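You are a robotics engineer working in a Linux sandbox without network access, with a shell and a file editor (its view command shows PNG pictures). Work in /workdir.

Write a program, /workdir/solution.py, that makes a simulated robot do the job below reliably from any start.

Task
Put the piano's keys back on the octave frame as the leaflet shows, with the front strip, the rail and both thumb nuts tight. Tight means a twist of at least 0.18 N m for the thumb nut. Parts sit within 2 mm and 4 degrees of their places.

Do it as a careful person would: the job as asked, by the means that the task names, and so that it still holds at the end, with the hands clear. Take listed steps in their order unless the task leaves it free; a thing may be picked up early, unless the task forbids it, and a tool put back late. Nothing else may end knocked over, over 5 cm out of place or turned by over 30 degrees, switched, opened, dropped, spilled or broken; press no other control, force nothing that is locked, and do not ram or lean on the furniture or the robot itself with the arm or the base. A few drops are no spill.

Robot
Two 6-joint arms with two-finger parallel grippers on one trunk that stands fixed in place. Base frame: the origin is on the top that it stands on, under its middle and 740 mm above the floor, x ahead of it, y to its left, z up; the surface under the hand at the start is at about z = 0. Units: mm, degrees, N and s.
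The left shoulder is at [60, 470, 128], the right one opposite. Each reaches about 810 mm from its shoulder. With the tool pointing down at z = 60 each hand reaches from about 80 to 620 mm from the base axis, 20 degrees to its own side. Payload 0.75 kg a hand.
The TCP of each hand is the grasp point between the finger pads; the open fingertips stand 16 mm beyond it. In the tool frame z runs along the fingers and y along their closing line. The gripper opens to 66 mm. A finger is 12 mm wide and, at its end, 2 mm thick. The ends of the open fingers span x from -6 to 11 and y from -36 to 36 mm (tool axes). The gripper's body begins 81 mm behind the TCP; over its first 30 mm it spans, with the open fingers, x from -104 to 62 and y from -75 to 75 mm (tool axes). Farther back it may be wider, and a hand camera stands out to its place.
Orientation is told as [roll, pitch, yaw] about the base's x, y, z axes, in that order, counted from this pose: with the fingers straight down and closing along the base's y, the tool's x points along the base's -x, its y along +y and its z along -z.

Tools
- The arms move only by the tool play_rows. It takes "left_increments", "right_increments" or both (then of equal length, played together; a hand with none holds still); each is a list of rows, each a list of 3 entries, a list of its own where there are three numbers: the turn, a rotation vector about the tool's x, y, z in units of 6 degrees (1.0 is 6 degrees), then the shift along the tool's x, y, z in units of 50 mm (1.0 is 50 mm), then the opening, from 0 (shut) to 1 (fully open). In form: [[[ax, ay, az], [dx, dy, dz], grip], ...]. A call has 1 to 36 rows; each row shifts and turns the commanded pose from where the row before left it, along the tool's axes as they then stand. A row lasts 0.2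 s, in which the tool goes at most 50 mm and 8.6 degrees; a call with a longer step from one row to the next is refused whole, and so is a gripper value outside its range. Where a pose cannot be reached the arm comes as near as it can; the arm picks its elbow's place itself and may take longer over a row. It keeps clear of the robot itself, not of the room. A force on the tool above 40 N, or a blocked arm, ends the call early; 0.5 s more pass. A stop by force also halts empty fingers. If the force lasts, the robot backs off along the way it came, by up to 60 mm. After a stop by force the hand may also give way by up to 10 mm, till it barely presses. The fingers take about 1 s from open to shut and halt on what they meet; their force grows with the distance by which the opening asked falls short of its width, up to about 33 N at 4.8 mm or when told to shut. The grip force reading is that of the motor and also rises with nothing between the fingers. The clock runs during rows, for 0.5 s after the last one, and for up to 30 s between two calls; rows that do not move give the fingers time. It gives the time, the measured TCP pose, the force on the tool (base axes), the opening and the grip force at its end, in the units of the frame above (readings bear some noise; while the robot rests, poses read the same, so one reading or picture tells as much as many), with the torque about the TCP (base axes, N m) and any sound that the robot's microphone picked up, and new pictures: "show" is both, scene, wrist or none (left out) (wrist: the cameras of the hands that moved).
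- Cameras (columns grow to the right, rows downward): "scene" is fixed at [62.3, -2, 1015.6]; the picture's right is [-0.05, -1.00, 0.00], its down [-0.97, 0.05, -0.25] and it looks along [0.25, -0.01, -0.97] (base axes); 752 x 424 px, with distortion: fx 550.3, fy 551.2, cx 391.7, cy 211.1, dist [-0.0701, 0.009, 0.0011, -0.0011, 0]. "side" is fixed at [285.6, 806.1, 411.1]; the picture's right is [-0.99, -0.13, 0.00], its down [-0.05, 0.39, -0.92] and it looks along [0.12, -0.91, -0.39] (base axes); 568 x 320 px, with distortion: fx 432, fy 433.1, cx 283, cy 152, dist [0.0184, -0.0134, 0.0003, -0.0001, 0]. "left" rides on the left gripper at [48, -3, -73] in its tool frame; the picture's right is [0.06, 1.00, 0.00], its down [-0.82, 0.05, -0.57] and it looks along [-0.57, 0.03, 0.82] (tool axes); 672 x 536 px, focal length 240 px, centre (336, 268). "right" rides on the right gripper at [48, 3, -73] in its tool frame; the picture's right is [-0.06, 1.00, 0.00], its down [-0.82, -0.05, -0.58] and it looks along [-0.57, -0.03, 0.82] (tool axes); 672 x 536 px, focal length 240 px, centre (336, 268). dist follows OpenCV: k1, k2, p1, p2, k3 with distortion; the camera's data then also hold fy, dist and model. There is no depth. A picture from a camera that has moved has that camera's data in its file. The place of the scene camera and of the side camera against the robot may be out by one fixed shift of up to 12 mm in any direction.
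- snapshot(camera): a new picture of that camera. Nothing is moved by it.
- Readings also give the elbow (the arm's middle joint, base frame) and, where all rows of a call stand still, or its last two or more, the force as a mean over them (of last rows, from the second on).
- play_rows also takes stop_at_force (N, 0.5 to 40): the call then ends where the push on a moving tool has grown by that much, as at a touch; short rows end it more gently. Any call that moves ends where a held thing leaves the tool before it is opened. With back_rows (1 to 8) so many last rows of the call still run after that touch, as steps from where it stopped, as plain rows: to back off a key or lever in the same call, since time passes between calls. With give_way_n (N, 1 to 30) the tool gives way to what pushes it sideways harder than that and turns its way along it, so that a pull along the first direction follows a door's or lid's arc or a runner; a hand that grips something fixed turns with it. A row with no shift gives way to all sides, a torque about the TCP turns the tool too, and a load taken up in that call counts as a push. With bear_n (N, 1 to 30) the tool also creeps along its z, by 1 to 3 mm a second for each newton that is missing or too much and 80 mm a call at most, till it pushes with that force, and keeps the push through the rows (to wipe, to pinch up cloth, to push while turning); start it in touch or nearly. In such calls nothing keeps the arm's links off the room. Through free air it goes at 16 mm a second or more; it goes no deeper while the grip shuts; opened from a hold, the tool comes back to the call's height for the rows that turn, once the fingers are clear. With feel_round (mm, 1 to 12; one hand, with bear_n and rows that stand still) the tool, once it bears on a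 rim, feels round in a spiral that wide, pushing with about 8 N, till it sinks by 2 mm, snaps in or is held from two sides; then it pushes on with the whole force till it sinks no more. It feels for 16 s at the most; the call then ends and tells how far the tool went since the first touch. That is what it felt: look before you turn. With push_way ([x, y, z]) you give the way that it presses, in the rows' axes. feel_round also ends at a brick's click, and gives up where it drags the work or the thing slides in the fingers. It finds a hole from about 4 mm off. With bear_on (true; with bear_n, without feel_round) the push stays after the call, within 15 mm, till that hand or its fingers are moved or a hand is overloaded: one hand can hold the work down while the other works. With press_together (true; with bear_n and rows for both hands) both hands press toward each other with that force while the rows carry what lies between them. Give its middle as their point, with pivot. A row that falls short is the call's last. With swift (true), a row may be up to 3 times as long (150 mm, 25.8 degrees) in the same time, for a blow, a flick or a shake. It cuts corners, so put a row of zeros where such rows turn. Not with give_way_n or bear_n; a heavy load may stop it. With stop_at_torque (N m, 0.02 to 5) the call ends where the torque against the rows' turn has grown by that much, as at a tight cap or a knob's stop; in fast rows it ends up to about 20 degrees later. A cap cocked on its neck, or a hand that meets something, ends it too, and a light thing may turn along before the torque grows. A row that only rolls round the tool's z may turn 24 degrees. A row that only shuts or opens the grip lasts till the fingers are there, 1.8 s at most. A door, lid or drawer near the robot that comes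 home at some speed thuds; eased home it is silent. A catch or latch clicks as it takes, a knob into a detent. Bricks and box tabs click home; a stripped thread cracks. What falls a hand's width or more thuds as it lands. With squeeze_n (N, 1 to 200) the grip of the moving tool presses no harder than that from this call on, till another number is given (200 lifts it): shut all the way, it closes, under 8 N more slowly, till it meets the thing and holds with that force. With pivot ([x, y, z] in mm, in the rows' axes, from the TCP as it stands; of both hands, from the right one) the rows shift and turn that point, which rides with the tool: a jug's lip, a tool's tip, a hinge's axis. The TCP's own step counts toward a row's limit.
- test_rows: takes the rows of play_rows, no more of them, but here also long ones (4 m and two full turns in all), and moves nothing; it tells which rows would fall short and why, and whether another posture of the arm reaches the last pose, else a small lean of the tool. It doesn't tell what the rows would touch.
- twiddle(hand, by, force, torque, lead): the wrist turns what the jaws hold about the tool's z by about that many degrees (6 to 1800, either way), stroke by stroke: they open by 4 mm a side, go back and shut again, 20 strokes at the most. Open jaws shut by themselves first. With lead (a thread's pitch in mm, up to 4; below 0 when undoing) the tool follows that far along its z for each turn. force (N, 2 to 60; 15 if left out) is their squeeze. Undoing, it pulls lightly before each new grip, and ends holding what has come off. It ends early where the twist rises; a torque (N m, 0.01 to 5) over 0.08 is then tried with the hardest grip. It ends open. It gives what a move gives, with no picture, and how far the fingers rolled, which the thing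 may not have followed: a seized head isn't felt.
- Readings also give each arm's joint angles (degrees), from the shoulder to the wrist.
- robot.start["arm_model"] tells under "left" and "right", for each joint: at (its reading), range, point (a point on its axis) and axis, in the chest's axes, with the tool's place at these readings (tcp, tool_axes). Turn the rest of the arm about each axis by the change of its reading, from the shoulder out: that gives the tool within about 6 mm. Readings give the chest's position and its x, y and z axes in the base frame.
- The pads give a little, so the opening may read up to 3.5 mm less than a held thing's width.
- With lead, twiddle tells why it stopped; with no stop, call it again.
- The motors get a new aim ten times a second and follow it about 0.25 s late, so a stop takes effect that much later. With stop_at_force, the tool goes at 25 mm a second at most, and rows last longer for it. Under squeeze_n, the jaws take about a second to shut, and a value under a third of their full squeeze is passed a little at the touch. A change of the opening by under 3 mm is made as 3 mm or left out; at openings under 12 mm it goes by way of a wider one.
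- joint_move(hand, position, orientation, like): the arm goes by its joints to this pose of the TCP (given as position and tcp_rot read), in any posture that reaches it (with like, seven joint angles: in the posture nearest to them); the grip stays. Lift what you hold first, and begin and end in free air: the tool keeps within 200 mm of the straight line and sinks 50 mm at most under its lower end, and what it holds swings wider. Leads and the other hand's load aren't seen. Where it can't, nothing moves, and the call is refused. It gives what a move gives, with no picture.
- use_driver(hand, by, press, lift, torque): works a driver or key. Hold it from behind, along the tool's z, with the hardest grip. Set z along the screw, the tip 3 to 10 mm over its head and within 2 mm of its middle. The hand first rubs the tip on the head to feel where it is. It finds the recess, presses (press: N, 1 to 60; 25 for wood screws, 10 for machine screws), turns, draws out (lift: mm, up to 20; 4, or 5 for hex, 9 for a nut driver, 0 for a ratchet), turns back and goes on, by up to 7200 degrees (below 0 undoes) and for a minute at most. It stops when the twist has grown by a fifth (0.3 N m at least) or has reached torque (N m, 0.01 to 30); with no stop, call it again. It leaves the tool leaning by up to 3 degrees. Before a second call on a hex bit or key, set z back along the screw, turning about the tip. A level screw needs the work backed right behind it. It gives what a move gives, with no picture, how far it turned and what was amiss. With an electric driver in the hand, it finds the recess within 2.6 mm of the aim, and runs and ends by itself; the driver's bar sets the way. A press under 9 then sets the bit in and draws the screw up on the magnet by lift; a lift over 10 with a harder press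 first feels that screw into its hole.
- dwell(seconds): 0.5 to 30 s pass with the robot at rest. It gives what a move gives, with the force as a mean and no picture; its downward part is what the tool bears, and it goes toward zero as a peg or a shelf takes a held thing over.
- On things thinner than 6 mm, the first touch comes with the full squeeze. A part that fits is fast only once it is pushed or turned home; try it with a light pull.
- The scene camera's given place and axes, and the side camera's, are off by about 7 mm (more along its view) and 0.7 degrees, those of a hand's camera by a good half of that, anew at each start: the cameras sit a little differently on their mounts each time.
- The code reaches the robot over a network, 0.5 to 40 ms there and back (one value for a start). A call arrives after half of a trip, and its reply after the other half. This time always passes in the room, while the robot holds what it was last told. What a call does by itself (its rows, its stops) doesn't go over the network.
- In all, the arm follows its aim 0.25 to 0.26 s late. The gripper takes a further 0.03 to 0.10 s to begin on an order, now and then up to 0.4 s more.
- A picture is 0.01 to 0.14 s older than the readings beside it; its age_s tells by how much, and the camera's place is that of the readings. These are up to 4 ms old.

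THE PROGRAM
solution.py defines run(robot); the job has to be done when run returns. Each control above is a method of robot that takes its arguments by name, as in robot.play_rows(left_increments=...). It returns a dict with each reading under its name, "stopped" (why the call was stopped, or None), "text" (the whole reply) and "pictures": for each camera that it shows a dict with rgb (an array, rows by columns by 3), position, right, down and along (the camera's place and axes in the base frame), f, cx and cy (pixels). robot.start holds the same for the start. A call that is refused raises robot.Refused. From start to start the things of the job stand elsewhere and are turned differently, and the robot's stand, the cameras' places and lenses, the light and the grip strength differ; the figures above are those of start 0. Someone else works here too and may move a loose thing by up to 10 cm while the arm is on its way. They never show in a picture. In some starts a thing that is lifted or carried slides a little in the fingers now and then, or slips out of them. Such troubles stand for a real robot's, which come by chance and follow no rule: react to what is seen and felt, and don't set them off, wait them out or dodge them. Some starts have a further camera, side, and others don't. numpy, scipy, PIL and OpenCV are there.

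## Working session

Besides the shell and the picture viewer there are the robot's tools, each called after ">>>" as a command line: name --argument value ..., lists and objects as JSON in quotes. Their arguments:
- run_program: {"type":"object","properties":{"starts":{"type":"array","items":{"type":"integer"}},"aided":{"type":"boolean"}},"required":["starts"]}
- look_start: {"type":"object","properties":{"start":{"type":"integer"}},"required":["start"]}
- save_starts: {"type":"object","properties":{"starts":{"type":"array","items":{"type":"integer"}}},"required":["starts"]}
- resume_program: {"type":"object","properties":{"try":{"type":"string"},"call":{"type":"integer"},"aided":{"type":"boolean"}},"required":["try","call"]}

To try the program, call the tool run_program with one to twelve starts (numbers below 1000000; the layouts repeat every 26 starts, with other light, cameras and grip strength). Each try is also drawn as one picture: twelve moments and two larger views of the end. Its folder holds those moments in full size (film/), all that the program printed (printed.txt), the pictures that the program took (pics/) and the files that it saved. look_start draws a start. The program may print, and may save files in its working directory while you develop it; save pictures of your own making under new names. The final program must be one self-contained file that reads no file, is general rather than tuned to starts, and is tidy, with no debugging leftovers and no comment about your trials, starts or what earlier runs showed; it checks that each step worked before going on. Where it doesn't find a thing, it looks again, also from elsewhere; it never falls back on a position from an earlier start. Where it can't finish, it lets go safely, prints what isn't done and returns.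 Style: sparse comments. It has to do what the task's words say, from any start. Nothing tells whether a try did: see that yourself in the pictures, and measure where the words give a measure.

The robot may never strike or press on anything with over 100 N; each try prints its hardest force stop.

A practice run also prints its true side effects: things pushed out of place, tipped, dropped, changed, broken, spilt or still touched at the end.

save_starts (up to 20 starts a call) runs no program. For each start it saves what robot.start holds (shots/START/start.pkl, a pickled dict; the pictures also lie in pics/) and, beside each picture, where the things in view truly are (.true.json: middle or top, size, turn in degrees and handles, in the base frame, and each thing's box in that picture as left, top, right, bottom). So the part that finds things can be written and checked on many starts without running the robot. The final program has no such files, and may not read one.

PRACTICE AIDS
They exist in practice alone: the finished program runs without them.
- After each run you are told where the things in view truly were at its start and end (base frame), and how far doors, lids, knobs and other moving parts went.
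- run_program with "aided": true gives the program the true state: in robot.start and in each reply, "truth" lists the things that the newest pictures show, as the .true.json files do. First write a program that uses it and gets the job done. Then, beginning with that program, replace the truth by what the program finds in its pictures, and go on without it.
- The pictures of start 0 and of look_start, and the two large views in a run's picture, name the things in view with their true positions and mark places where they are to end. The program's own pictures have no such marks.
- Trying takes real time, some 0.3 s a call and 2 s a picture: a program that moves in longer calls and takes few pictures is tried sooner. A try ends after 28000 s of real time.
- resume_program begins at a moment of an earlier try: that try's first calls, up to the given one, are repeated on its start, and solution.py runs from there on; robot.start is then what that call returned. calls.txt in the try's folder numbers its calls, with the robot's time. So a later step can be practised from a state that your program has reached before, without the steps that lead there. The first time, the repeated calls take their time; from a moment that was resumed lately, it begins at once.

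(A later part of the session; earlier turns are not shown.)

>>> run_program --starts '[301,303,306,308,310,313,315,318,320,322,324,326]'

```text
start 301: the program ran to its end; ended at 1033 s after 689 calls; force stops 0; side effects: none; picture: runs/028_start301/film.png
truly, at the start (base frame, mm): octave frame middle [300.0, 20.0, 48.0], turned -89.0 degrees; red-dot key middle [312.0, 336.0, 22.0], turned -89.0 degrees; black piano key middle [324.0, -237.0, 28.0], turned -89.0 degrees; orange-dot key middle [321.0, -139.0, 22.0], turned -89.0 degrees; black piano key middle [324.0, -279.0, 28.0], turned -89.0 degrees; yellow-dot key middle [314.0, 236.0, 22.0], turned -89.0 degrees; green-dot key middle [322.0, -189.0, 22.0], turned -89.0 degrees; black piano key middle [325.0, -321.0, 28.0], turned -89.0 degrees; blue-dot key middle [311.0, 386.0, 22.0], turned -89.0 degrees; black piano key middle [442.0, -221.0, 28.0], turned 1.0 degrees; purple-dot key middle [315.0, 186.0, 22.0], turned -89.0 degrees; black piano key middle [484.0, -220.0, 28.0], turned 1.0 degrees; pink-dot key middle [313.0, 286.0, 22.0], turned -89.0 degrees; front strip middle [463.0, 288.0, 25.0], turned -89.0 degrees; key rail middle [468.0, 24.0, 19.0], turned -89.0 degrees; thumb nut middle [177.0, 324.0, 21.0], turned 68.0 degrees
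truly, at the end (base frame, mm): octave frame middle [299.0, 21.0, 48.0], turned -89.0 degrees; red-dot key middle [307.0, 92.0, 46.0], turned -89.0 degrees; black piano key middle [332.0, 82.0, 52.0], turned -89.0 degrees; orange-dot key middle [306.0, 68.0, 46.0], turned -89.0 degrees; black piano key middle [334.0, -14.0, 52.0], turned -89.0 degrees; yellow-dot key middle [307.0, 45.0, 46.0], turned -89.0 degrees; green-dot key middle [307.0, 21.0, 46.0], turned -89.0 degrees; black piano key middle [335.0, -41.0, 52.0], turned -89.0 degrees; blue-dot key middle [308.0, -2.0, 46.0], turned -89.0 degrees; black piano key middle [332.0, 54.0, 52.0], turned -89.0 degrees; purple-dot key middle [309.0, -26.0, 46.0], turned -89.0 degrees; black piano key middle [333.0, 13.0, 52.0], turned -89.0 degrees; pink-dot key middle [309.0, -49.0, 46.0], turned -89.0 degrees; front strip middle [197.0, 18.0, 39.0], turned -89.0 degrees; key rail middle [366.0, 22.0, 64.0], turned -89.0 degrees; thumb nut middle [368.0, -82.0, 80.0], turned -132.0 degrees
ssssss|C pLc|D pdpLc|E pLc|F pLLc|G pLc|A pLc|B pdpLc|black pdpLc|black pdpLc|black pLc|black pLc|black pLc|strip pLc|rail pLc|nut pLTc|nut pdpLTc calls 689 t 1033 real 2355

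start 303: the program ran to its end; ended at 355 s after 167 calls; force stops 0; side effects: none; picture: runs/028_start303/film.png
truly, at the start (base frame, mm): octave frame middle [287.0, -19.0, 48.0], turned -89.0 degrees; red-dot key middle [301.0, 296.0, 22.0], turned -89.0 degrees; black piano key middle [310.0, -277.0, 28.0], turned -89.0 degrees; orange-dot key middle [308.0, -179.0, 22.0], turned -89.0 degrees; black piano key middle [311.0, -319.0, 28.0], turned -89.0 degrees; yellow-dot key middle [302.0, 196.0, 22.0], turned -89.0 degrees; green-dot key middle [309.0, -229.0, 22.0], turned -89.0 degrees; black piano key middle [312.0, -361.0, 28.0], turned -89.0 degrees; blue-dot key middle [300.0, 346.0, 22.0], turned -89.0 degrees; black piano key middle [429.0, -261.0, 28.0], turned 1.0 degrees; purple-dot key middle [303.0, 146.0, 22.0], turned -89.0 degrees; black piano key middle [471.0, -260.0, 28.0], turned 1.0 degrees; pink-dot key middle [301.0, 246.0, 22.0], turned -89.0 degrees; front strip middle [468.0, 247.0, 25.0], turned 91.0 degrees; key rail middle [455.0, -16.0, 19.0], turned -89.0 degrees; thumb nut middle [176.0, 279.0, 21.0], turned -89.0 degrees
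truly, at the end (base frame, mm): octave frame middle [287.0, -19.0, 48.0], turned -89.0 degrees; red-dot key middle [294.0, 51.0, 46.0], turned -89.0 degrees; black piano key middle [310.0, -277.0, 28.0], turned -89.0 degrees; orange-dot key middle [299.0, -178.0, 22.0], turned 79.0 degrees; black piano key middle [311.0, -319.0, 28.0], turned -89.0 degrees; yellow-dot key middle [302.0, 196.0, 22.0], turned -89.0 degrees; green-dot key middle [309.0, -229.0, 22.0], turned -89.0 degrees; black piano key middle [312.0, -361.0, 28.0], turned -89.0 degrees; blue-dot key middle [300.0, 346.0, 22.0], turned -89.0 degrees; black piano key middle [429.0, -261.0, 28.0], turned 1.0 degrees; purple-dot key middle [303.0, 146.0, 22.0], turned -89.0 degrees; black piano key middle [471.0, -260.0, 28.0], turned 1.0 degrees; pink-dot key middle [301.0, 246.0, 22.0], turned -89.0 degrees; front strip middle [468.0, 247.0, 25.0], turned 91.0 degrees; key rail middle [455.0, -16.0, 19.0], turned -89.0 degrees; thumb nut middle [176.0, 279.0, 21.0], turned -89.0 degrees
ssssss|C pLc|D pL<55:the right arm stopped: stopped in row 8 (right hand): the held thing left the tool; the commanded pose is now the measured one>sssssssssssssssssssssssssssssssssssss<166:it is nowhere to be seen> calls 167 t 355 real 533

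start 306: the program ran to its end; ended at 960 s after 630 calls; force stops 0; side effects: none; picture: runs/028_start306/film.png
truly, at the start (base frame, mm): octave frame middle [297.0, 0.0, 48.0], turned -91.0 degrees; red-dot key middle [322.0, 315.0, 22.0], turned -91.0 degrees; black piano key middle [311.0, -258.0, 28.0], turned -91.0 degrees; orange-dot key middle [312.0, -160.0, 22.0], turned -91.0 degrees; black piano key middle [310.0, -300.0, 28.0], turned -91.0 degrees; yellow-dot key middle [320.0, 215.0, 22.0], turned -91.0 degrees; green-dot key middle [311.0, -210.0, 22.0], turned -91.0 degrees; black piano key middle [309.0, -342.0, 28.0], turned -91.0 degrees; blue-dot key middle [323.0, 365.0, 22.0], turned -91.0 degrees; black piano key middle [430.0, -247.0, 28.0], turned -1.0 degrees; purple-dot key middle [319.0, 165.0, 22.0], turned -91.0 degrees; black piano key middle [472.0, -247.0, 28.0], turned -1.0 degrees; pink-dot key middle [321.0, 265.0, 22.0], turned -91.0 degrees; front strip middle [471.0, 262.0, 25.0], turned -91.0 degrees; key rail middle [465.0, -3.0, 19.0], turned -91.0 degrees; thumb nut middle [197.0, 303.0, 21.0], turned -91.0 degrees
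truly, at the end (base frame, mm): octave frame middle [295.0, 2.0, 48.0], turned -90.0 degrees; red-dot key middle [304.0, 72.0, 46.0], turned -90.0 degrees; black piano key middle [329.0, 63.0, 52.0], turned -91.0 degrees; orange-dot key middle [304.0, 49.0, 46.0], turned -90.0 degrees; black piano key middle [329.0, -33.0, 52.0], turned -91.0 degrees; yellow-dot key middle [304.0, 26.0, 46.0], turned -90.0 degrees; green-dot key middle [303.0, 2.0, 46.0], turned -90.0 degrees; black piano key middle [328.0, -60.0, 52.0], turned -91.0 degrees; blue-dot key middle [303.0, -21.0, 46.0], turned -91.0 degrees; black piano key middle [330.0, 35.0, 52.0], turned -91.0 degrees; purple-dot key middle [302.0, -45.0, 46.0], turned -91.0 degrees; black piano key middle [329.0, -7.0, 52.0], turned -90.0 degrees; pink-dot key middle [303.0, -69.0, 46.0], turned -90.0 degrees; front strip middle [192.0, 2.0, 39.0], turned -90.0 degrees; key rail middle [361.0, 2.0, 64.0], turned -90.0 degrees; thumb nut middle [360.0, -102.0, 80.0], turned 55.0 degrees
ssssss|C pLc|D pLc|E pLc|F pLc|G pLc|A pLc|B pdpLc|black pdpLc|black pLc|black pLLc|black pLc|black pLc|strip pLc|rail pLc|nut pLTc|nut pdpLTc calls 630 t 960 real 2334

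start 308: the program ran to its end; ended at 1022 s after 665 calls; force stops 0; side effects: none; picture: runs/028_start308/film.png
truly, at the start (base frame, mm): octave frame middle [293.0, -4.0, 48.0], turned -88.0 degrees; red-dot key middle [299.0, 312.0, 22.0], turned -88.0 degrees; black piano key middle [321.0, -261.0, 28.0], turned -88.0 degrees; orange-dot key middle [316.0, -163.0, 22.0], turned -88.0 degrees; black piano key middle [322.0, -303.0, 28.0], turned -88.0 degrees; yellow-dot key middle [303.0, 212.0, 22.0], turned -88.0 degrees; green-dot key middle [318.0, -213.0, 22.0], turned -88.0 degrees; black piano key middle [324.0, -345.0, 28.0], turned -88.0 degrees; blue-dot key middle [298.0, 362.0, 22.0], turned -88.0 degrees; black piano key middle [439.0, -243.0, 28.0], turned 2.0 degrees; purple-dot key middle [305.0, 162.0, 22.0], turned -88.0 degrees; black piano key middle [481.0, -241.0, 28.0], turned 2.0 degrees; pink-dot key middle [301.0, 262.0, 22.0], turned -88.0 degrees; front strip middle [451.0, 267.0, 25.0], turned -88.0 degrees; key rail middle [461.0, 2.0, 19.0], turned -88.0 degrees; thumb nut middle [175.0, 292.0, 21.0], turned -88.0 degrees
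truly, at the end (base frame, mm): octave frame middle [291.0, -3.0, 48.0], turned -88.0 degrees; red-dot key middle [296.0, 68.0, 46.0], turned -87.0 degrees; black piano key middle [322.0, 60.0, 52.0], turned -88.0 degrees; orange-dot key middle [297.0, 45.0, 46.0], turned -87.0 degrees; black piano key middle [327.0, -36.0, 52.0], turned -87.0 degrees; yellow-dot key middle [299.0, 21.0, 46.0], turned -87.0 degrees; green-dot key middle [299.0, -2.0, 46.0], turned -88.0 degrees; black piano key middle [327.0, -64.0, 52.0], turned -88.0 degrees; blue-dot key middle [300.0, -26.0, 46.0], turned -87.0 degrees; black piano key middle [323.0, 31.0, 52.0], turned -88.0 degrees; purple-dot key middle [301.0, -49.0, 46.0], turned -87.0 degrees; black piano key middle [325.0, -10.0, 52.0], turned -88.0 degrees; pink-dot key middle [302.0, -72.0, 46.0], turned -88.0 degrees; front strip middle [188.0, -7.0, 39.0], turned -88.0 degrees; key rail middle [357.0, 0.0, 64.0], turned -88.0 degrees; thumb nut middle [361.0, -104.0, 80.0], turned 32.0 degrees
ssssss|C pLc|D pLc|E pLc|F pLc|G pLc|A pdpLc|B pdpLc|black pdpLc|black pLLc|black pLc|black pLc|black pLc|strip pLc|rail pLc|nut pLTc|nut pdpLTc calls 665 t 1022 real 2277

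start 310: the program ran to its end; ended at 1050 s after 703 calls; force stops 0; side effects: none; picture: runs/028_start310/film.png
truly, at the start (base frame, mm): octave frame middle [289.0, -1.0, 48.0], turned -92.0 degrees; red-dot key middle [319.0, 313.0, 22.0], turned -92.0 degrees; black piano key middle [298.0, -259.0, 28.0], turned -92.0 degrees; orange-dot key middle [301.0, -161.0, 22.0], turned -92.0 degrees; black piano key middle [296.0, -301.0, 28.0], turned -92.0 degrees; yellow-dot key middle [315.0, 213.0, 22.0], turned -92.0 degrees; green-dot key middle [299.0, -211.0, 22.0], turned -92.0 degrees; black piano key middle [295.0, -343.0, 28.0], turned -92.0 degrees; blue-dot key middle [321.0, 363.0, 22.0], turned -92.0 degrees; black piano key middle [418.0, -250.0, 28.0], turned -2.0 degrees; purple-dot key middle [313.0, 163.0, 22.0], turned -92.0 degrees; black piano key middle [459.0, -252.0, 28.0], turned -2.0 degrees; pink-dot key middle [317.0, 263.0, 22.0], turned -92.0 degrees; front strip middle [467.0, 257.0, 25.0], turned -92.0 degrees; key rail middle [457.0, -7.0, 19.0], turned -92.0 degrees; thumb nut middle [194.0, 303.0, 21.0], turned -92.0 degrees
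truly, at the end (base frame, mm): octave frame middle [286.0, -2.0, 48.0], turned -93.0 degrees; red-dot key middle [298.0, 68.0, 46.0], turned -92.0 degrees; black piano key middle [323.0, 57.0, 52.0], turned -93.0 degrees; orange-dot key middle [297.0, 44.0, 46.0], turned -93.0 degrees; black piano key middle [318.0, -38.0, 52.0], turned -93.0 degrees; yellow-dot key middle [296.0, 21.0, 46.0], turned -93.0 degrees; green-dot key middle [294.0, -2.0, 46.0], turned -93.0 degrees; black piano key middle [317.0, -65.0, 52.0], turned -93.0 degrees; blue-dot key middle [294.0, -26.0, 46.0], turned -93.0 degrees; black piano key middle [322.0, 30.0, 52.0], turned -93.0 degrees; purple-dot key middle [292.0, -49.0, 46.0], turned -93.0 degrees; black piano key middle [320.0, -12.0, 52.0], turned -93.0 degrees; pink-dot key middle [291.0, -73.0, 46.0], turned -92.0 degrees; front strip middle [183.0, 3.0, 39.0], turned -93.0 degrees; key rail middle [352.0, -5.0, 64.0], turned -93.0 degrees; thumb nut middle [347.0, -109.0, 80.0], turned 58.0 degrees
ssssss|C pLc|D pLc|E pLc|F pLc|G pLc|A pLc|B pdpLc|black pdpLc|black pLc|black pLLc|black pLc|black pLLc|strip pLc|rail pLc|nut pLTc|nut pdpLTc calls 703 t 1050 real 2495

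start 313: the program ran to its end; ended at 1010 s after 663 calls; force stops 0; side effects: none; picture: runs/028_start313/film.png
truly, at the start (base frame, mm): octave frame middle [302.0, -30.0, 48.0], turned -93.0 degrees; red-dot key middle [338.0, 284.0, 22.0], turned -93.0 degrees; black piano key middle [307.0, -288.0, 28.0], turned -93.0 degrees; orange-dot key middle [311.0, -190.0, 22.0], turned -93.0 degrees; black piano key middle [304.0, -330.0, 28.0], turned -93.0 degrees; yellow-dot key middle [332.0, 184.0, 22.0], turned -93.0 degrees; green-dot key middle [309.0, -240.0, 22.0], turned -93.0 degrees; black piano key middle [302.0, -372.0, 28.0], turned -93.0 degrees; blue-dot key middle [341.0, 334.0, 22.0], turned -93.0 degrees; black piano key middle [426.0, -281.0, 28.0], turned -3.0 degrees; purple-dot key middle [330.0, 134.0, 22.0], turned -93.0 degrees; black piano key middle [468.0, -283.0, 28.0], turned -3.0 degrees; pink-dot key middle [335.0, 234.0, 22.0], turned -93.0 degrees; front strip middle [485.0, 226.0, 25.0], turned -93.0 degrees; key rail middle [470.0, -39.0, 19.0], turned -93.0 degrees; thumb nut middle [212.0, 276.0, 21.0], turned -93.0 degrees
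truly, at the end (base frame, mm): octave frame middle [302.0, -30.0, 48.0], turned -93.0 degrees; red-dot key middle [313.0, 41.0, 46.0], turned -93.0 degrees; black piano key middle [339.0, 29.0, 52.0], turned -93.0 degrees; orange-dot key middle [312.0, 17.0, 46.0], turned -93.0 degrees; black piano key middle [333.0, -67.0, 52.0], turned -94.0 degrees; yellow-dot key middle [311.0, -6.0, 46.0], turned -93.0 degrees; green-dot key middle [310.0, -30.0, 46.0], turned -93.0 degrees; black piano key middle [332.0, -94.0, 52.0], turned -93.0 degrees; blue-dot key middle [308.0, -53.0, 46.0], turned -93.0 degrees; black piano key middle [337.0, 2.0, 52.0], turned -93.0 degrees; purple-dot key middle [307.0, -76.0, 46.0], turned -93.0 degrees; black piano key middle [335.0, -40.0, 52.0], turned -93.0 degrees; pink-dot key middle [305.0, -100.0, 46.0], turned -93.0 degrees; front strip middle [199.0, -24.0, 39.0], turned -93.0 degrees; key rail middle [368.0, -33.0, 64.0], turned -93.0 degrees; thumb nut middle [362.0, -137.0, 80.0], turned -4.0 degrees
ssssss|C pLc|D pLc|E pLc|F pLc|G pdpLc|A pdpLc|B pdpLc|black pLc|black pLc|black pLc|black pLc|black pLc|strip pLc|rail pL<457:the right arm stopped: stopped in row 5 (right hand): the held thing left the tool; the commanded pose is now the measured one>spLc|nut pLTc|nut pdpLTc calls 663 t 1010 real 2407

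start 315: the program ran to its end; ended at 1135 s after 737 calls; force stops 0; side effects: none; picture: runs/028_start315/film.png
truly, at the start (base frame, mm): octave frame middle [311.0, 25.0, 48.0], turned -91.0 degrees; red-dot key middle [334.0, 339.0, 22.0], turned -91.0 degrees; black piano key middle [326.0, -233.0, 28.0], turned -91.0 degrees; orange-dot key middle [326.0, -135.0, 22.0], turned -91.0 degrees; black piano key middle [325.0, -275.0, 28.0], turned -91.0 degrees; yellow-dot key middle [332.0, 239.0, 22.0], turned -91.0 degrees; green-dot key middle [325.0, -185.0, 22.0], turned -91.0 degrees; black piano key middle [324.0, -317.0, 28.0], turned -91.0 degrees; blue-dot key middle [335.0, 389.0, 22.0], turned -91.0 degrees; black piano key middle [445.0, -221.0, 28.0], turned -1.0 degrees; purple-dot key middle [332.0, 189.0, 22.0], turned -91.0 degrees; black piano key middle [487.0, -222.0, 28.0], turned -1.0 degrees; pink-dot key middle [333.0, 289.0, 22.0], turned -91.0 degrees; front strip middle [483.0, 287.0, 25.0], turned -91.0 degrees; key rail middle [479.0, 22.0, 19.0], turned -91.0 degrees; thumb nut middle [198.0, 339.0, 21.0], turned -131.0 degrees
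truly, at the end (base frame, mm): octave frame middle [311.0, 25.0, 48.0], turned -91.0 degrees; red-dot key middle [320.0, 95.0, 46.0], turned -91.0 degrees; black piano key middle [345.0, 85.0, 52.0], turned -91.0 degrees; orange-dot key middle [320.0, 71.0, 46.0], turned -91.0 degrees; black piano key middle [344.0, -11.0, 52.0], turned -91.0 degrees; yellow-dot key middle [319.0, 48.0, 46.0], turned -91.0 degrees; green-dot key middle [318.0, 25.0, 46.0], turned -91.0 degrees; black piano key middle [343.0, -38.0, 52.0], turned -91.0 degrees; blue-dot key middle [319.0, 2.0, 46.0], turned -91.0 degrees; black piano key middle [345.0, 57.0, 52.0], turned -91.0 degrees; purple-dot key middle [318.0, -22.0, 46.0], turned -91.0 degrees; black piano key middle [344.0, 16.0, 52.0], turned -91.0 degrees; pink-dot key middle [317.0, -46.0, 46.0], turned -91.0 degrees; front strip middle [208.0, 26.0, 39.0], turned -91.0 degrees; key rail middle [377.0, 23.0, 64.0], turned -91.0 degrees; thumb nut middle [379.0, 128.0, 80.0], turned 28.0 degrees
ssssss|C pLc|D pdpLc|E pLc|F pLc|G sssssspLc|A pLc|B pdpL<252:the right arm stopped: stopped in row 5 (right hand): the held thing left the tool; the commanded pose is now the measured one>spLc|black pdpLc|black pdpLc|black pLc|black pLc|black pLc|strip pLc|rail pLc|nut pL<547:the left arm stopped: stopped in row 5 (left hand): the held thing left the tool; the commanded pose is now the measured one>pLTc|nut sssspdpLTc calls 737 t 1135 real 2559

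start 318: the program ran to its end; ended at 683 s after 468 calls; force stops 0; side effects: none; picture: runs/028_start318/film.png
truly, at the start (base frame, mm): octave frame middle [289.0, -13.0, 48.0], turned -95.0 degrees; red-dot key middle [334.0, 299.0, 22.0], turned -95.0 degrees; black piano key middle [287.0, -272.0, 28.0], turned -95.0 degrees; orange-dot key middle [294.0, -174.0, 22.0], turned -95.0 degrees; black piano key middle [283.0, -314.0, 28.0], turned -95.0 degrees; yellow-dot key middle [325.0, 200.0, 22.0], turned -95.0 degrees; green-dot key middle [290.0, -224.0, 22.0], turned -95.0 degrees; black piano key middle [280.0, -356.0, 28.0], turned -95.0 degrees; blue-dot key middle [338.0, 349.0, 22.0], turned -95.0 degrees; black piano key middle [407.0, -268.0, 28.0], turned -5.0 degrees; purple-dot key middle [321.0, 150.0, 22.0], turned -95.0 degrees; black piano key middle [449.0, -271.0, 28.0], turned -5.0 degrees; pink-dot key middle [329.0, 249.0, 22.0], turned -95.0 degrees; front strip middle [479.0, 237.0, 25.0], turned -95.0 degrees; key rail middle [457.0, -27.0, 19.0], turned -95.0 degrees; thumb nut middle [208.0, 295.0, 21.0], turned -95.0 degrees
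truly, at the end (base frame, mm): octave frame middle [289.0, -13.0, 48.0], turned -95.0 degrees; red-dot key middle [304.0, 56.0, 46.0], turned -95.0 degrees; black piano key middle [328.0, 45.0, 52.0], turned -95.0 degrees; orange-dot key middle [302.0, 33.0, 46.0], turned -95.0 degrees; black piano key middle [320.0, -51.0, 52.0], turned -95.0 degrees; yellow-dot key middle [299.0, 10.0, 46.0], turned -95.0 degrees; green-dot key middle [298.0, -14.0, 46.0], turned -95.0 degrees; black piano key middle [318.0, -78.0, 52.0], turned -95.0 degrees; blue-dot key middle [296.0, -37.0, 46.0], turned -95.0 degrees; black piano key middle [326.0, 17.0, 52.0], turned -95.0 degrees; purple-dot key middle [294.0, -61.0, 46.0], turned -95.0 degrees; black piano key middle [322.0, -24.0, 52.0], turned -95.0 degrees; pink-dot key middle [291.0, -84.0, 46.0], turned -95.0 degrees; front strip middle [187.0, -5.0, 39.0], turned -95.0 degrees; key rail middle [457.0, -27.0, 19.0], turned -95.0 degrees; thumb nut middle [208.0, 295.0, 21.0], turned -95.0 degrees
ssssss|C pLc|D pLc|E pLc|F pLc|G pL<143:the left arm stopped: stopped in row 6 (left hand): the held thing left the tool; the commanded pose is now the measured one>spLc|A pdpLc|B pdpLLc|black pdpLc|black pLc|black pLc|black pLc|black pLc|strip pLc<467:it is not in its seat><467:no arm can take it to its place> calls 468 t 683 real 1875

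start 320: the program ran to its end; ended at 1027 s after 690 calls; force stops 0; side effects: none; picture: runs/028_start320/film.png
truly, at the start (base frame, mm): octave frame middle [300.0, -32.0, 48.0], turned -92.0 degrees; red-dot key middle [342.0, 278.0, 22.0], turned -87.0 degrees; black piano key middle [310.0, -291.0, 28.0], turned -92.0 degrees; orange-dot key middle [312.0, -193.0, 22.0], turned -92.0 degrees; black piano key middle [308.0, -332.0, 28.0], turned -92.0 degrees; yellow-dot key middle [326.0, 182.0, 22.0], turned -92.0 degrees; green-dot key middle [311.0, -243.0, 22.0], turned -92.0 degrees; black piano key middle [307.0, -374.0, 28.0], turned -92.0 degrees; blue-dot key middle [331.0, 332.0, 22.0], turned -92.0 degrees; black piano key middle [429.0, -281.0, 28.0], turned -2.0 degrees; purple-dot key middle [324.0, 132.0, 22.0], turned -92.0 degrees; black piano key middle [471.0, -282.0, 28.0], turned -2.0 degrees; pink-dot key middle [328.0, 232.0, 22.0], turned -92.0 degrees; front strip middle [478.0, 227.0, 25.0], turned -92.0 degrees; key rail middle [468.0, -38.0, 19.0], turned -92.0 degrees; thumb nut middle [204.0, 272.0, 21.0], turned -92.0 degrees
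truly, at the end (base frame, mm): octave frame middle [299.0, -31.0, 48.0], turned -92.0 degrees; red-dot key middle [309.0, 39.0, 46.0], turned -92.0 degrees; black piano key middle [334.0, 29.0, 52.0], turned -92.0 degrees; orange-dot key middle [308.0, 15.0, 46.0], turned -92.0 degrees; black piano key middle [331.0, -67.0, 52.0], turned -92.0 degrees; yellow-dot key middle [307.0, -7.0, 46.0], turned -92.0 degrees; green-dot key middle [307.0, -31.0, 46.0], turned -92.0 degrees; black piano key middle [331.0, -94.0, 52.0], turned -92.0 degrees; blue-dot key middle [306.0, -55.0, 46.0], turned -92.0 degrees; black piano key middle [333.0, 0.0, 52.0], turned -92.0 degrees; purple-dot key middle [305.0, -78.0, 46.0], turned -92.0 degrees; black piano key middle [332.0, -41.0, 52.0], turned -91.0 degrees; pink-dot key middle [304.0, -102.0, 46.0], turned -92.0 degrees; front strip middle [196.0, -29.0, 39.0], turned -91.0 degrees; key rail middle [364.0, -33.0, 64.0], turned -92.0 degrees; thumb nut middle [362.0, -137.0, 80.0], turned -26.0 degrees
ssssss|C pLc|D pLc|E pLc|F pLc|G pdpLc|A pdpLc|B pdpLc|black pLc|black pLc|black pLc|black pLc|black pLc|strip pLc|rail pLc|nut pLTc|nut pdpLTc calls 690 t 1027 real 2457

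start 322: the program ran to its end; ended at 866 s after 486 calls; force stops 9, the hardest at 48 N; side effects: none; picture: runs/028_start322/film.png
truly, at the start (base frame, mm): octave frame middle [294.0, 91.0, 48.0], turned -93.0 degrees; red-dot key middle [331.0, 404.0, 22.0], turned -93.0 degrees; black piano key middle [297.0, -168.0, 28.0], turned -93.0 degrees; orange-dot key middle [302.0, -70.0, 22.0], turned -93.0 degrees; black piano key middle [294.0, -210.0, 28.0], turned -93.0 degrees; yellow-dot key middle [324.0, 305.0, 22.0], turned -93.0 degrees; green-dot key middle [299.0, -120.0, 22.0], turned -93.0 degrees; black piano key middle [292.0, -252.0, 28.0], turned -93.0 degrees; blue-dot key middle [334.0, 454.0, 22.0], turned -93.0 degrees; black piano key middle [417.0, -161.0, 28.0], turned -3.0 degrees; purple-dot key middle [321.0, 255.0, 22.0], turned -93.0 degrees; black piano key middle [459.0, -163.0, 28.0], turned -3.0 degrees; pink-dot key middle [327.0, 354.0, 22.0], turned -93.0 degrees; front strip middle [477.0, 345.0, 25.0], turned -93.0 degrees; key rail middle [461.0, 81.0, 19.0], turned -93.0 degrees; thumb nut middle [205.0, 397.0, 21.0], turned -93.0 degrees
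truly, at the end (base frame, mm): octave frame middle [294.0, 91.0, 48.0], turned -93.0 degrees; red-dot key middle [306.0, 160.0, 46.0], turned -93.0 degrees; black piano key middle [138.0, 4.0, 16.0], turned 167.0 degrees; orange-dot key middle [305.0, 138.0, 46.0], turned -93.0 degrees; black piano key middle [294.0, -210.0, 28.0], turned -93.0 degrees; yellow-dot key middle [303.0, 115.0, 46.0], turned -93.0 degrees; green-dot key middle [302.0, 91.0, 46.0], turned -93.0 degrees; black piano key middle [292.0, -251.0, 28.0], turned -93.0 degrees; blue-dot key middle [300.0, 68.0, 46.0], turned -94.0 degrees; black piano key middle [426.0, -196.0, 28.0], turned -5.0 degrees; purple-dot key middle [298.0, 44.0, 46.0], turned -93.0 degrees; black piano key middle [461.0, -164.0, 28.0], turned -3.0 degrees; pink-dot key middle [297.0, 21.0, 46.0], turned -93.0 degrees; front strip middle [477.0, 345.0, 25.0], turned -93.0 degrees; key rail middle [461.0, 81.0, 19.0], turned -93.0 degrees; thumb nut middle [205.0, 397.0, 21.0], turned -93.0 degrees
ssssss|C pLc|D pdpLc|E pLc|F pdpLc|G pLc|A pLc|B pLc|black pdpL<285:the left arm stopped: stopped in row 5 (left hand): the held thing left the tool; the commanded pose is now the measured one>pd<300:the right arm stopped: stopped in row 7 (right hand): the force on the tool passed its limit at 42 N (the readings are from after the stop); the commanded pose is now the measured one>dspd<321:the right arm stopped: stopped in row 7 (right hand): the force on the tool passed its limit at 40 N (the readings are from after the stop); the commanded pose is now the measured one>dspd<342:the right arm stopped: stopped in row 6 (right hand): the force on the tool passed its limit at 48 N (the readings are from after the stop); the commanded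 pose is now the measured one>dspd<363:the right arm stopped: stopped in row 6 (right hand): the force on the tool passed its limit at 44 N (the readings are from after the stop); the commanded pose is now the measured one>dspd<384:the right arm stopped: stopped in row 5 (right hand): the force on the tool passed its limit at 46 N (the readings are from after the stop); the commanded pose is now the measured one>dspd<405:the right arm stopped: stopped in row 9 (right hand): the force on the tool passed its limit at 40 N (the readings are from after the stop); the commanded pose is now the measured one>dspd<426:the right arm stopped: stopped in row 7 (right hand): the force on the tool passed its limit at 40 N (the readings are from after the stop); the commanded pose is now the measured one>dspd<442:the right arm stopped: stopped in row 6 (right hand): the held thing left the tool; the commanded pose is now the measured one>pd<458:the right arm stopped: stopped in row 5 (right hand): the force on the tool passed its limit at 44 N (the readings are from after the stop); the commanded pose is now the measured one>dspd<479:the right arm stopped: stopped in row 6 (right hand): the force on the tool passed its limit at 48 N (the readings are from after the stop); the commanded pose is now the measured one><479:the right arm stopped: stopped in row 6 (right hand): the force on the tool passed its limit at 48 N (the readings are from after the stop); the commanded pose is now the measured one>d calls 486 t 866 real 1566

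start 324: the program ran to its end; ended at 773 s after 581 calls; force stops 0; side effects: none; picture: runs/028_start324/film.png
truly, at the start (base frame, mm): octave frame middle [298.0, -1.0, 48.0], turned -92.0 degrees; red-dot key middle [327.0, 313.0, 22.0], turned -92.0 degrees; black piano key middle [309.0, -260.0, 28.0], turned -92.0 degrees; orange-dot key middle [311.0, -162.0, 22.0], turned -92.0 degrees; black piano key middle [307.0, -302.0, 28.0], turned -92.0 degrees; yellow-dot key middle [324.0, 213.0, 22.0], turned -92.0 degrees; green-dot key middle [309.0, -212.0, 22.0], turned -92.0 degrees; black piano key middle [306.0, -344.0, 28.0], turned -92.0 degrees; blue-dot key middle [333.0, 382.0, 22.0], turned -78.0 degrees; black piano key middle [428.0, -250.0, 28.0], turned -2.0 degrees; purple-dot key middle [322.0, 163.0, 22.0], turned -92.0 degrees; black piano key middle [470.0, -251.0, 28.0], turned -2.0 degrees; pink-dot key middle [325.0, 263.0, 22.0], turned -92.0 degrees; front strip middle [475.0, 258.0, 25.0], turned -92.0 degrees; key rail middle [466.0, -7.0, 19.0], turned -92.0 degrees; thumb nut middle [202.0, 302.0, 21.0], turned -92.0 degrees
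truly, at the end (base frame, mm): octave frame middle [298.0, -1.0, 48.0], turned -92.0 degrees; red-dot key middle [309.0, 69.0, 46.0], turned -92.0 degrees; black piano key middle [334.0, 59.0, 52.0], turned -92.0 degrees; orange-dot key middle [308.0, 46.0, 46.0], turned -92.0 degrees; black piano key middle [331.0, -37.0, 52.0], turned -92.0 degrees; yellow-dot key middle [307.0, 22.0, 46.0], turned -92.0 degrees; green-dot key middle [306.0, -1.0, 46.0], turned -92.0 degrees; black piano key middle [330.0, -64.0, 52.0], turned -92.0 degrees; blue-dot key middle [306.0, -25.0, 46.0], turned -92.0 degrees; black piano key middle [333.0, 30.0, 52.0], turned -92.0 degrees; purple-dot key middle [305.0, -49.0, 46.0], turned -92.0 degrees; black piano key middle [332.0, -11.0, 52.0], turned -92.0 degrees; pink-dot key middle [304.0, -72.0, 46.0], turned -92.0 degrees; front strip middle [195.0, 2.0, 39.0], turned -92.0 degrees; key rail middle [466.0, -7.0, 19.0], turned -92.0 degrees; thumb nut middle [202.0, 302.0, 21.0], turned -92.0 degrees
ssssss|C pLc|D pdpLc|E pLc|F pLc|G pLc|A pLLc|B pdpLc|black pdpLLc|black pdpLc|black pLc|black pLc|black pLLc|strip pLc<580:it is not in its seat><580:no arm can take it to its place> calls 581 t 773 real 2214

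start 326: the program ran to its end; ended at 1060 s after 717 calls; force stops 0; side effects: none; picture: runs/028_start326/film.png
truly, at the start (base frame, mm): octave frame middle [299.0, -21.0, 48.0], turned -94.0 degrees; red-dot key middle [339.0, 292.0, 22.0], turned -94.0 degrees; black piano key middle [301.0, -280.0, 28.0], turned -94.0 degrees; orange-dot key middle [306.0, -182.0, 22.0], turned -94.0 degrees; black piano key middle [298.0, -322.0, 28.0], turned -94.0 degrees; yellow-dot key middle [332.0, 192.0, 22.0], turned -94.0 degrees; green-dot key middle [303.0, -232.0, 22.0], turned -94.0 degrees; black piano key middle [295.0, -364.0, 28.0], turned -94.0 degrees; blue-dot key middle [342.0, 342.0, 22.0], turned -94.0 degrees; black piano key middle [420.0, -274.0, 28.0], turned -4.0 degrees; purple-dot key middle [328.0, 142.0, 22.0], turned -94.0 degrees; black piano key middle [462.0, -277.0, 28.0], turned -4.0 degrees; pink-dot key middle [335.0, 242.0, 22.0], turned -94.0 degrees; front strip middle [485.0, 232.0, 25.0], turned -94.0 degrees; key rail middle [467.0, -32.0, 19.0], turned -94.0 degrees; thumb nut middle [213.0, 286.0, 21.0], turned -94.0 degrees
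truly, at the end (base frame, mm): octave frame middle [299.0, -19.0, 48.0], turned -94.0 degrees; red-dot key middle [312.0, 50.0, 46.0], turned -94.0 degrees; black piano key middle [337.0, 39.0, 52.0], turned -94.0 degrees; orange-dot key middle [310.0, 27.0, 46.0], turned -94.0 degrees; black piano key middle [330.0, -57.0, 52.0], turned -94.0 degrees; yellow-dot key middle [308.0, 4.0, 46.0], turned -94.0 degrees; green-dot key middle [307.0, -20.0, 46.0], turned -94.0 degrees; black piano key middle [328.0, -84.0, 52.0], turned -94.0 degrees; blue-dot key middle [306.0, -43.0, 46.0], turned -94.0 degrees; black piano key middle [335.0, 11.0, 52.0], turned -94.0 degrees; purple-dot key middle [304.0, -67.0, 46.0], turned -94.0 degrees; black piano key middle [332.0, -30.0, 52.0], turned -94.0 degrees; pink-dot key middle [303.0, -90.0, 46.0], turned -94.0 degrees; front strip middle [196.0, -13.0, 39.0], turned -94.0 degrees; key rail middle [365.0, -23.0, 64.0], turned -94.0 degrees; thumb nut middle [358.0, -127.0, 80.0], turned 60.0 degrees
ssssss|C pLc|D pLc|E pLc|F pLc|G pLc|A pdpLc|B pdpLc|black pdpLc|black pLc|black pLLc|black pLc|black pLc|strip pLc|rail pLc|nut pLTc|nut pdpLTc calls 717 t 1060 real 2575
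```

```bash
cd /workdir; ls; ls src dev; wc -l src/*; ls tries 2>/dev/null | tail -30
```

```text
__pycache__
build.sh
dev
ex.py
kin.py
piano.py
pics
runs
shots
solution.py
src
start0
tmp
dev:
__pycache__
ba.py
bench.py
cal0.py
cal1.py
cal2.py
cal3.py
d2.sh
det.py
det2.py
det3.py
det4.py
fake.py
fing.py
full.py
kin1.py
lg.sh
multi.py
mv.py
mz.py
paint.py
paint2.py
pairs.py
replay.py
res.py
show.py
stat.py
sub.py
t1.py
t10.py
t11.py
t12.py
t13.py
t14.py
t15.py
t16.py
t17.py
t18.py
t19.py
t2.py
t3.py
t4.py
t5.py
t6.py
t7.py
t8.py
t9.py
util.py
wrap.py
zoom.py

src:
a_geometry.py
b_arm.py
c_view.py
d_scene.py
e_search.py
f_plan.py
g_job.py
  256 src/a_geometry.py
  186 src/b_arm.py
  183 src/c_view.py
  168 src/d_scene.py
  183 src/e_search.py
  103 src/f_plan.py
  356 src/g_job.py
 1435 total
```

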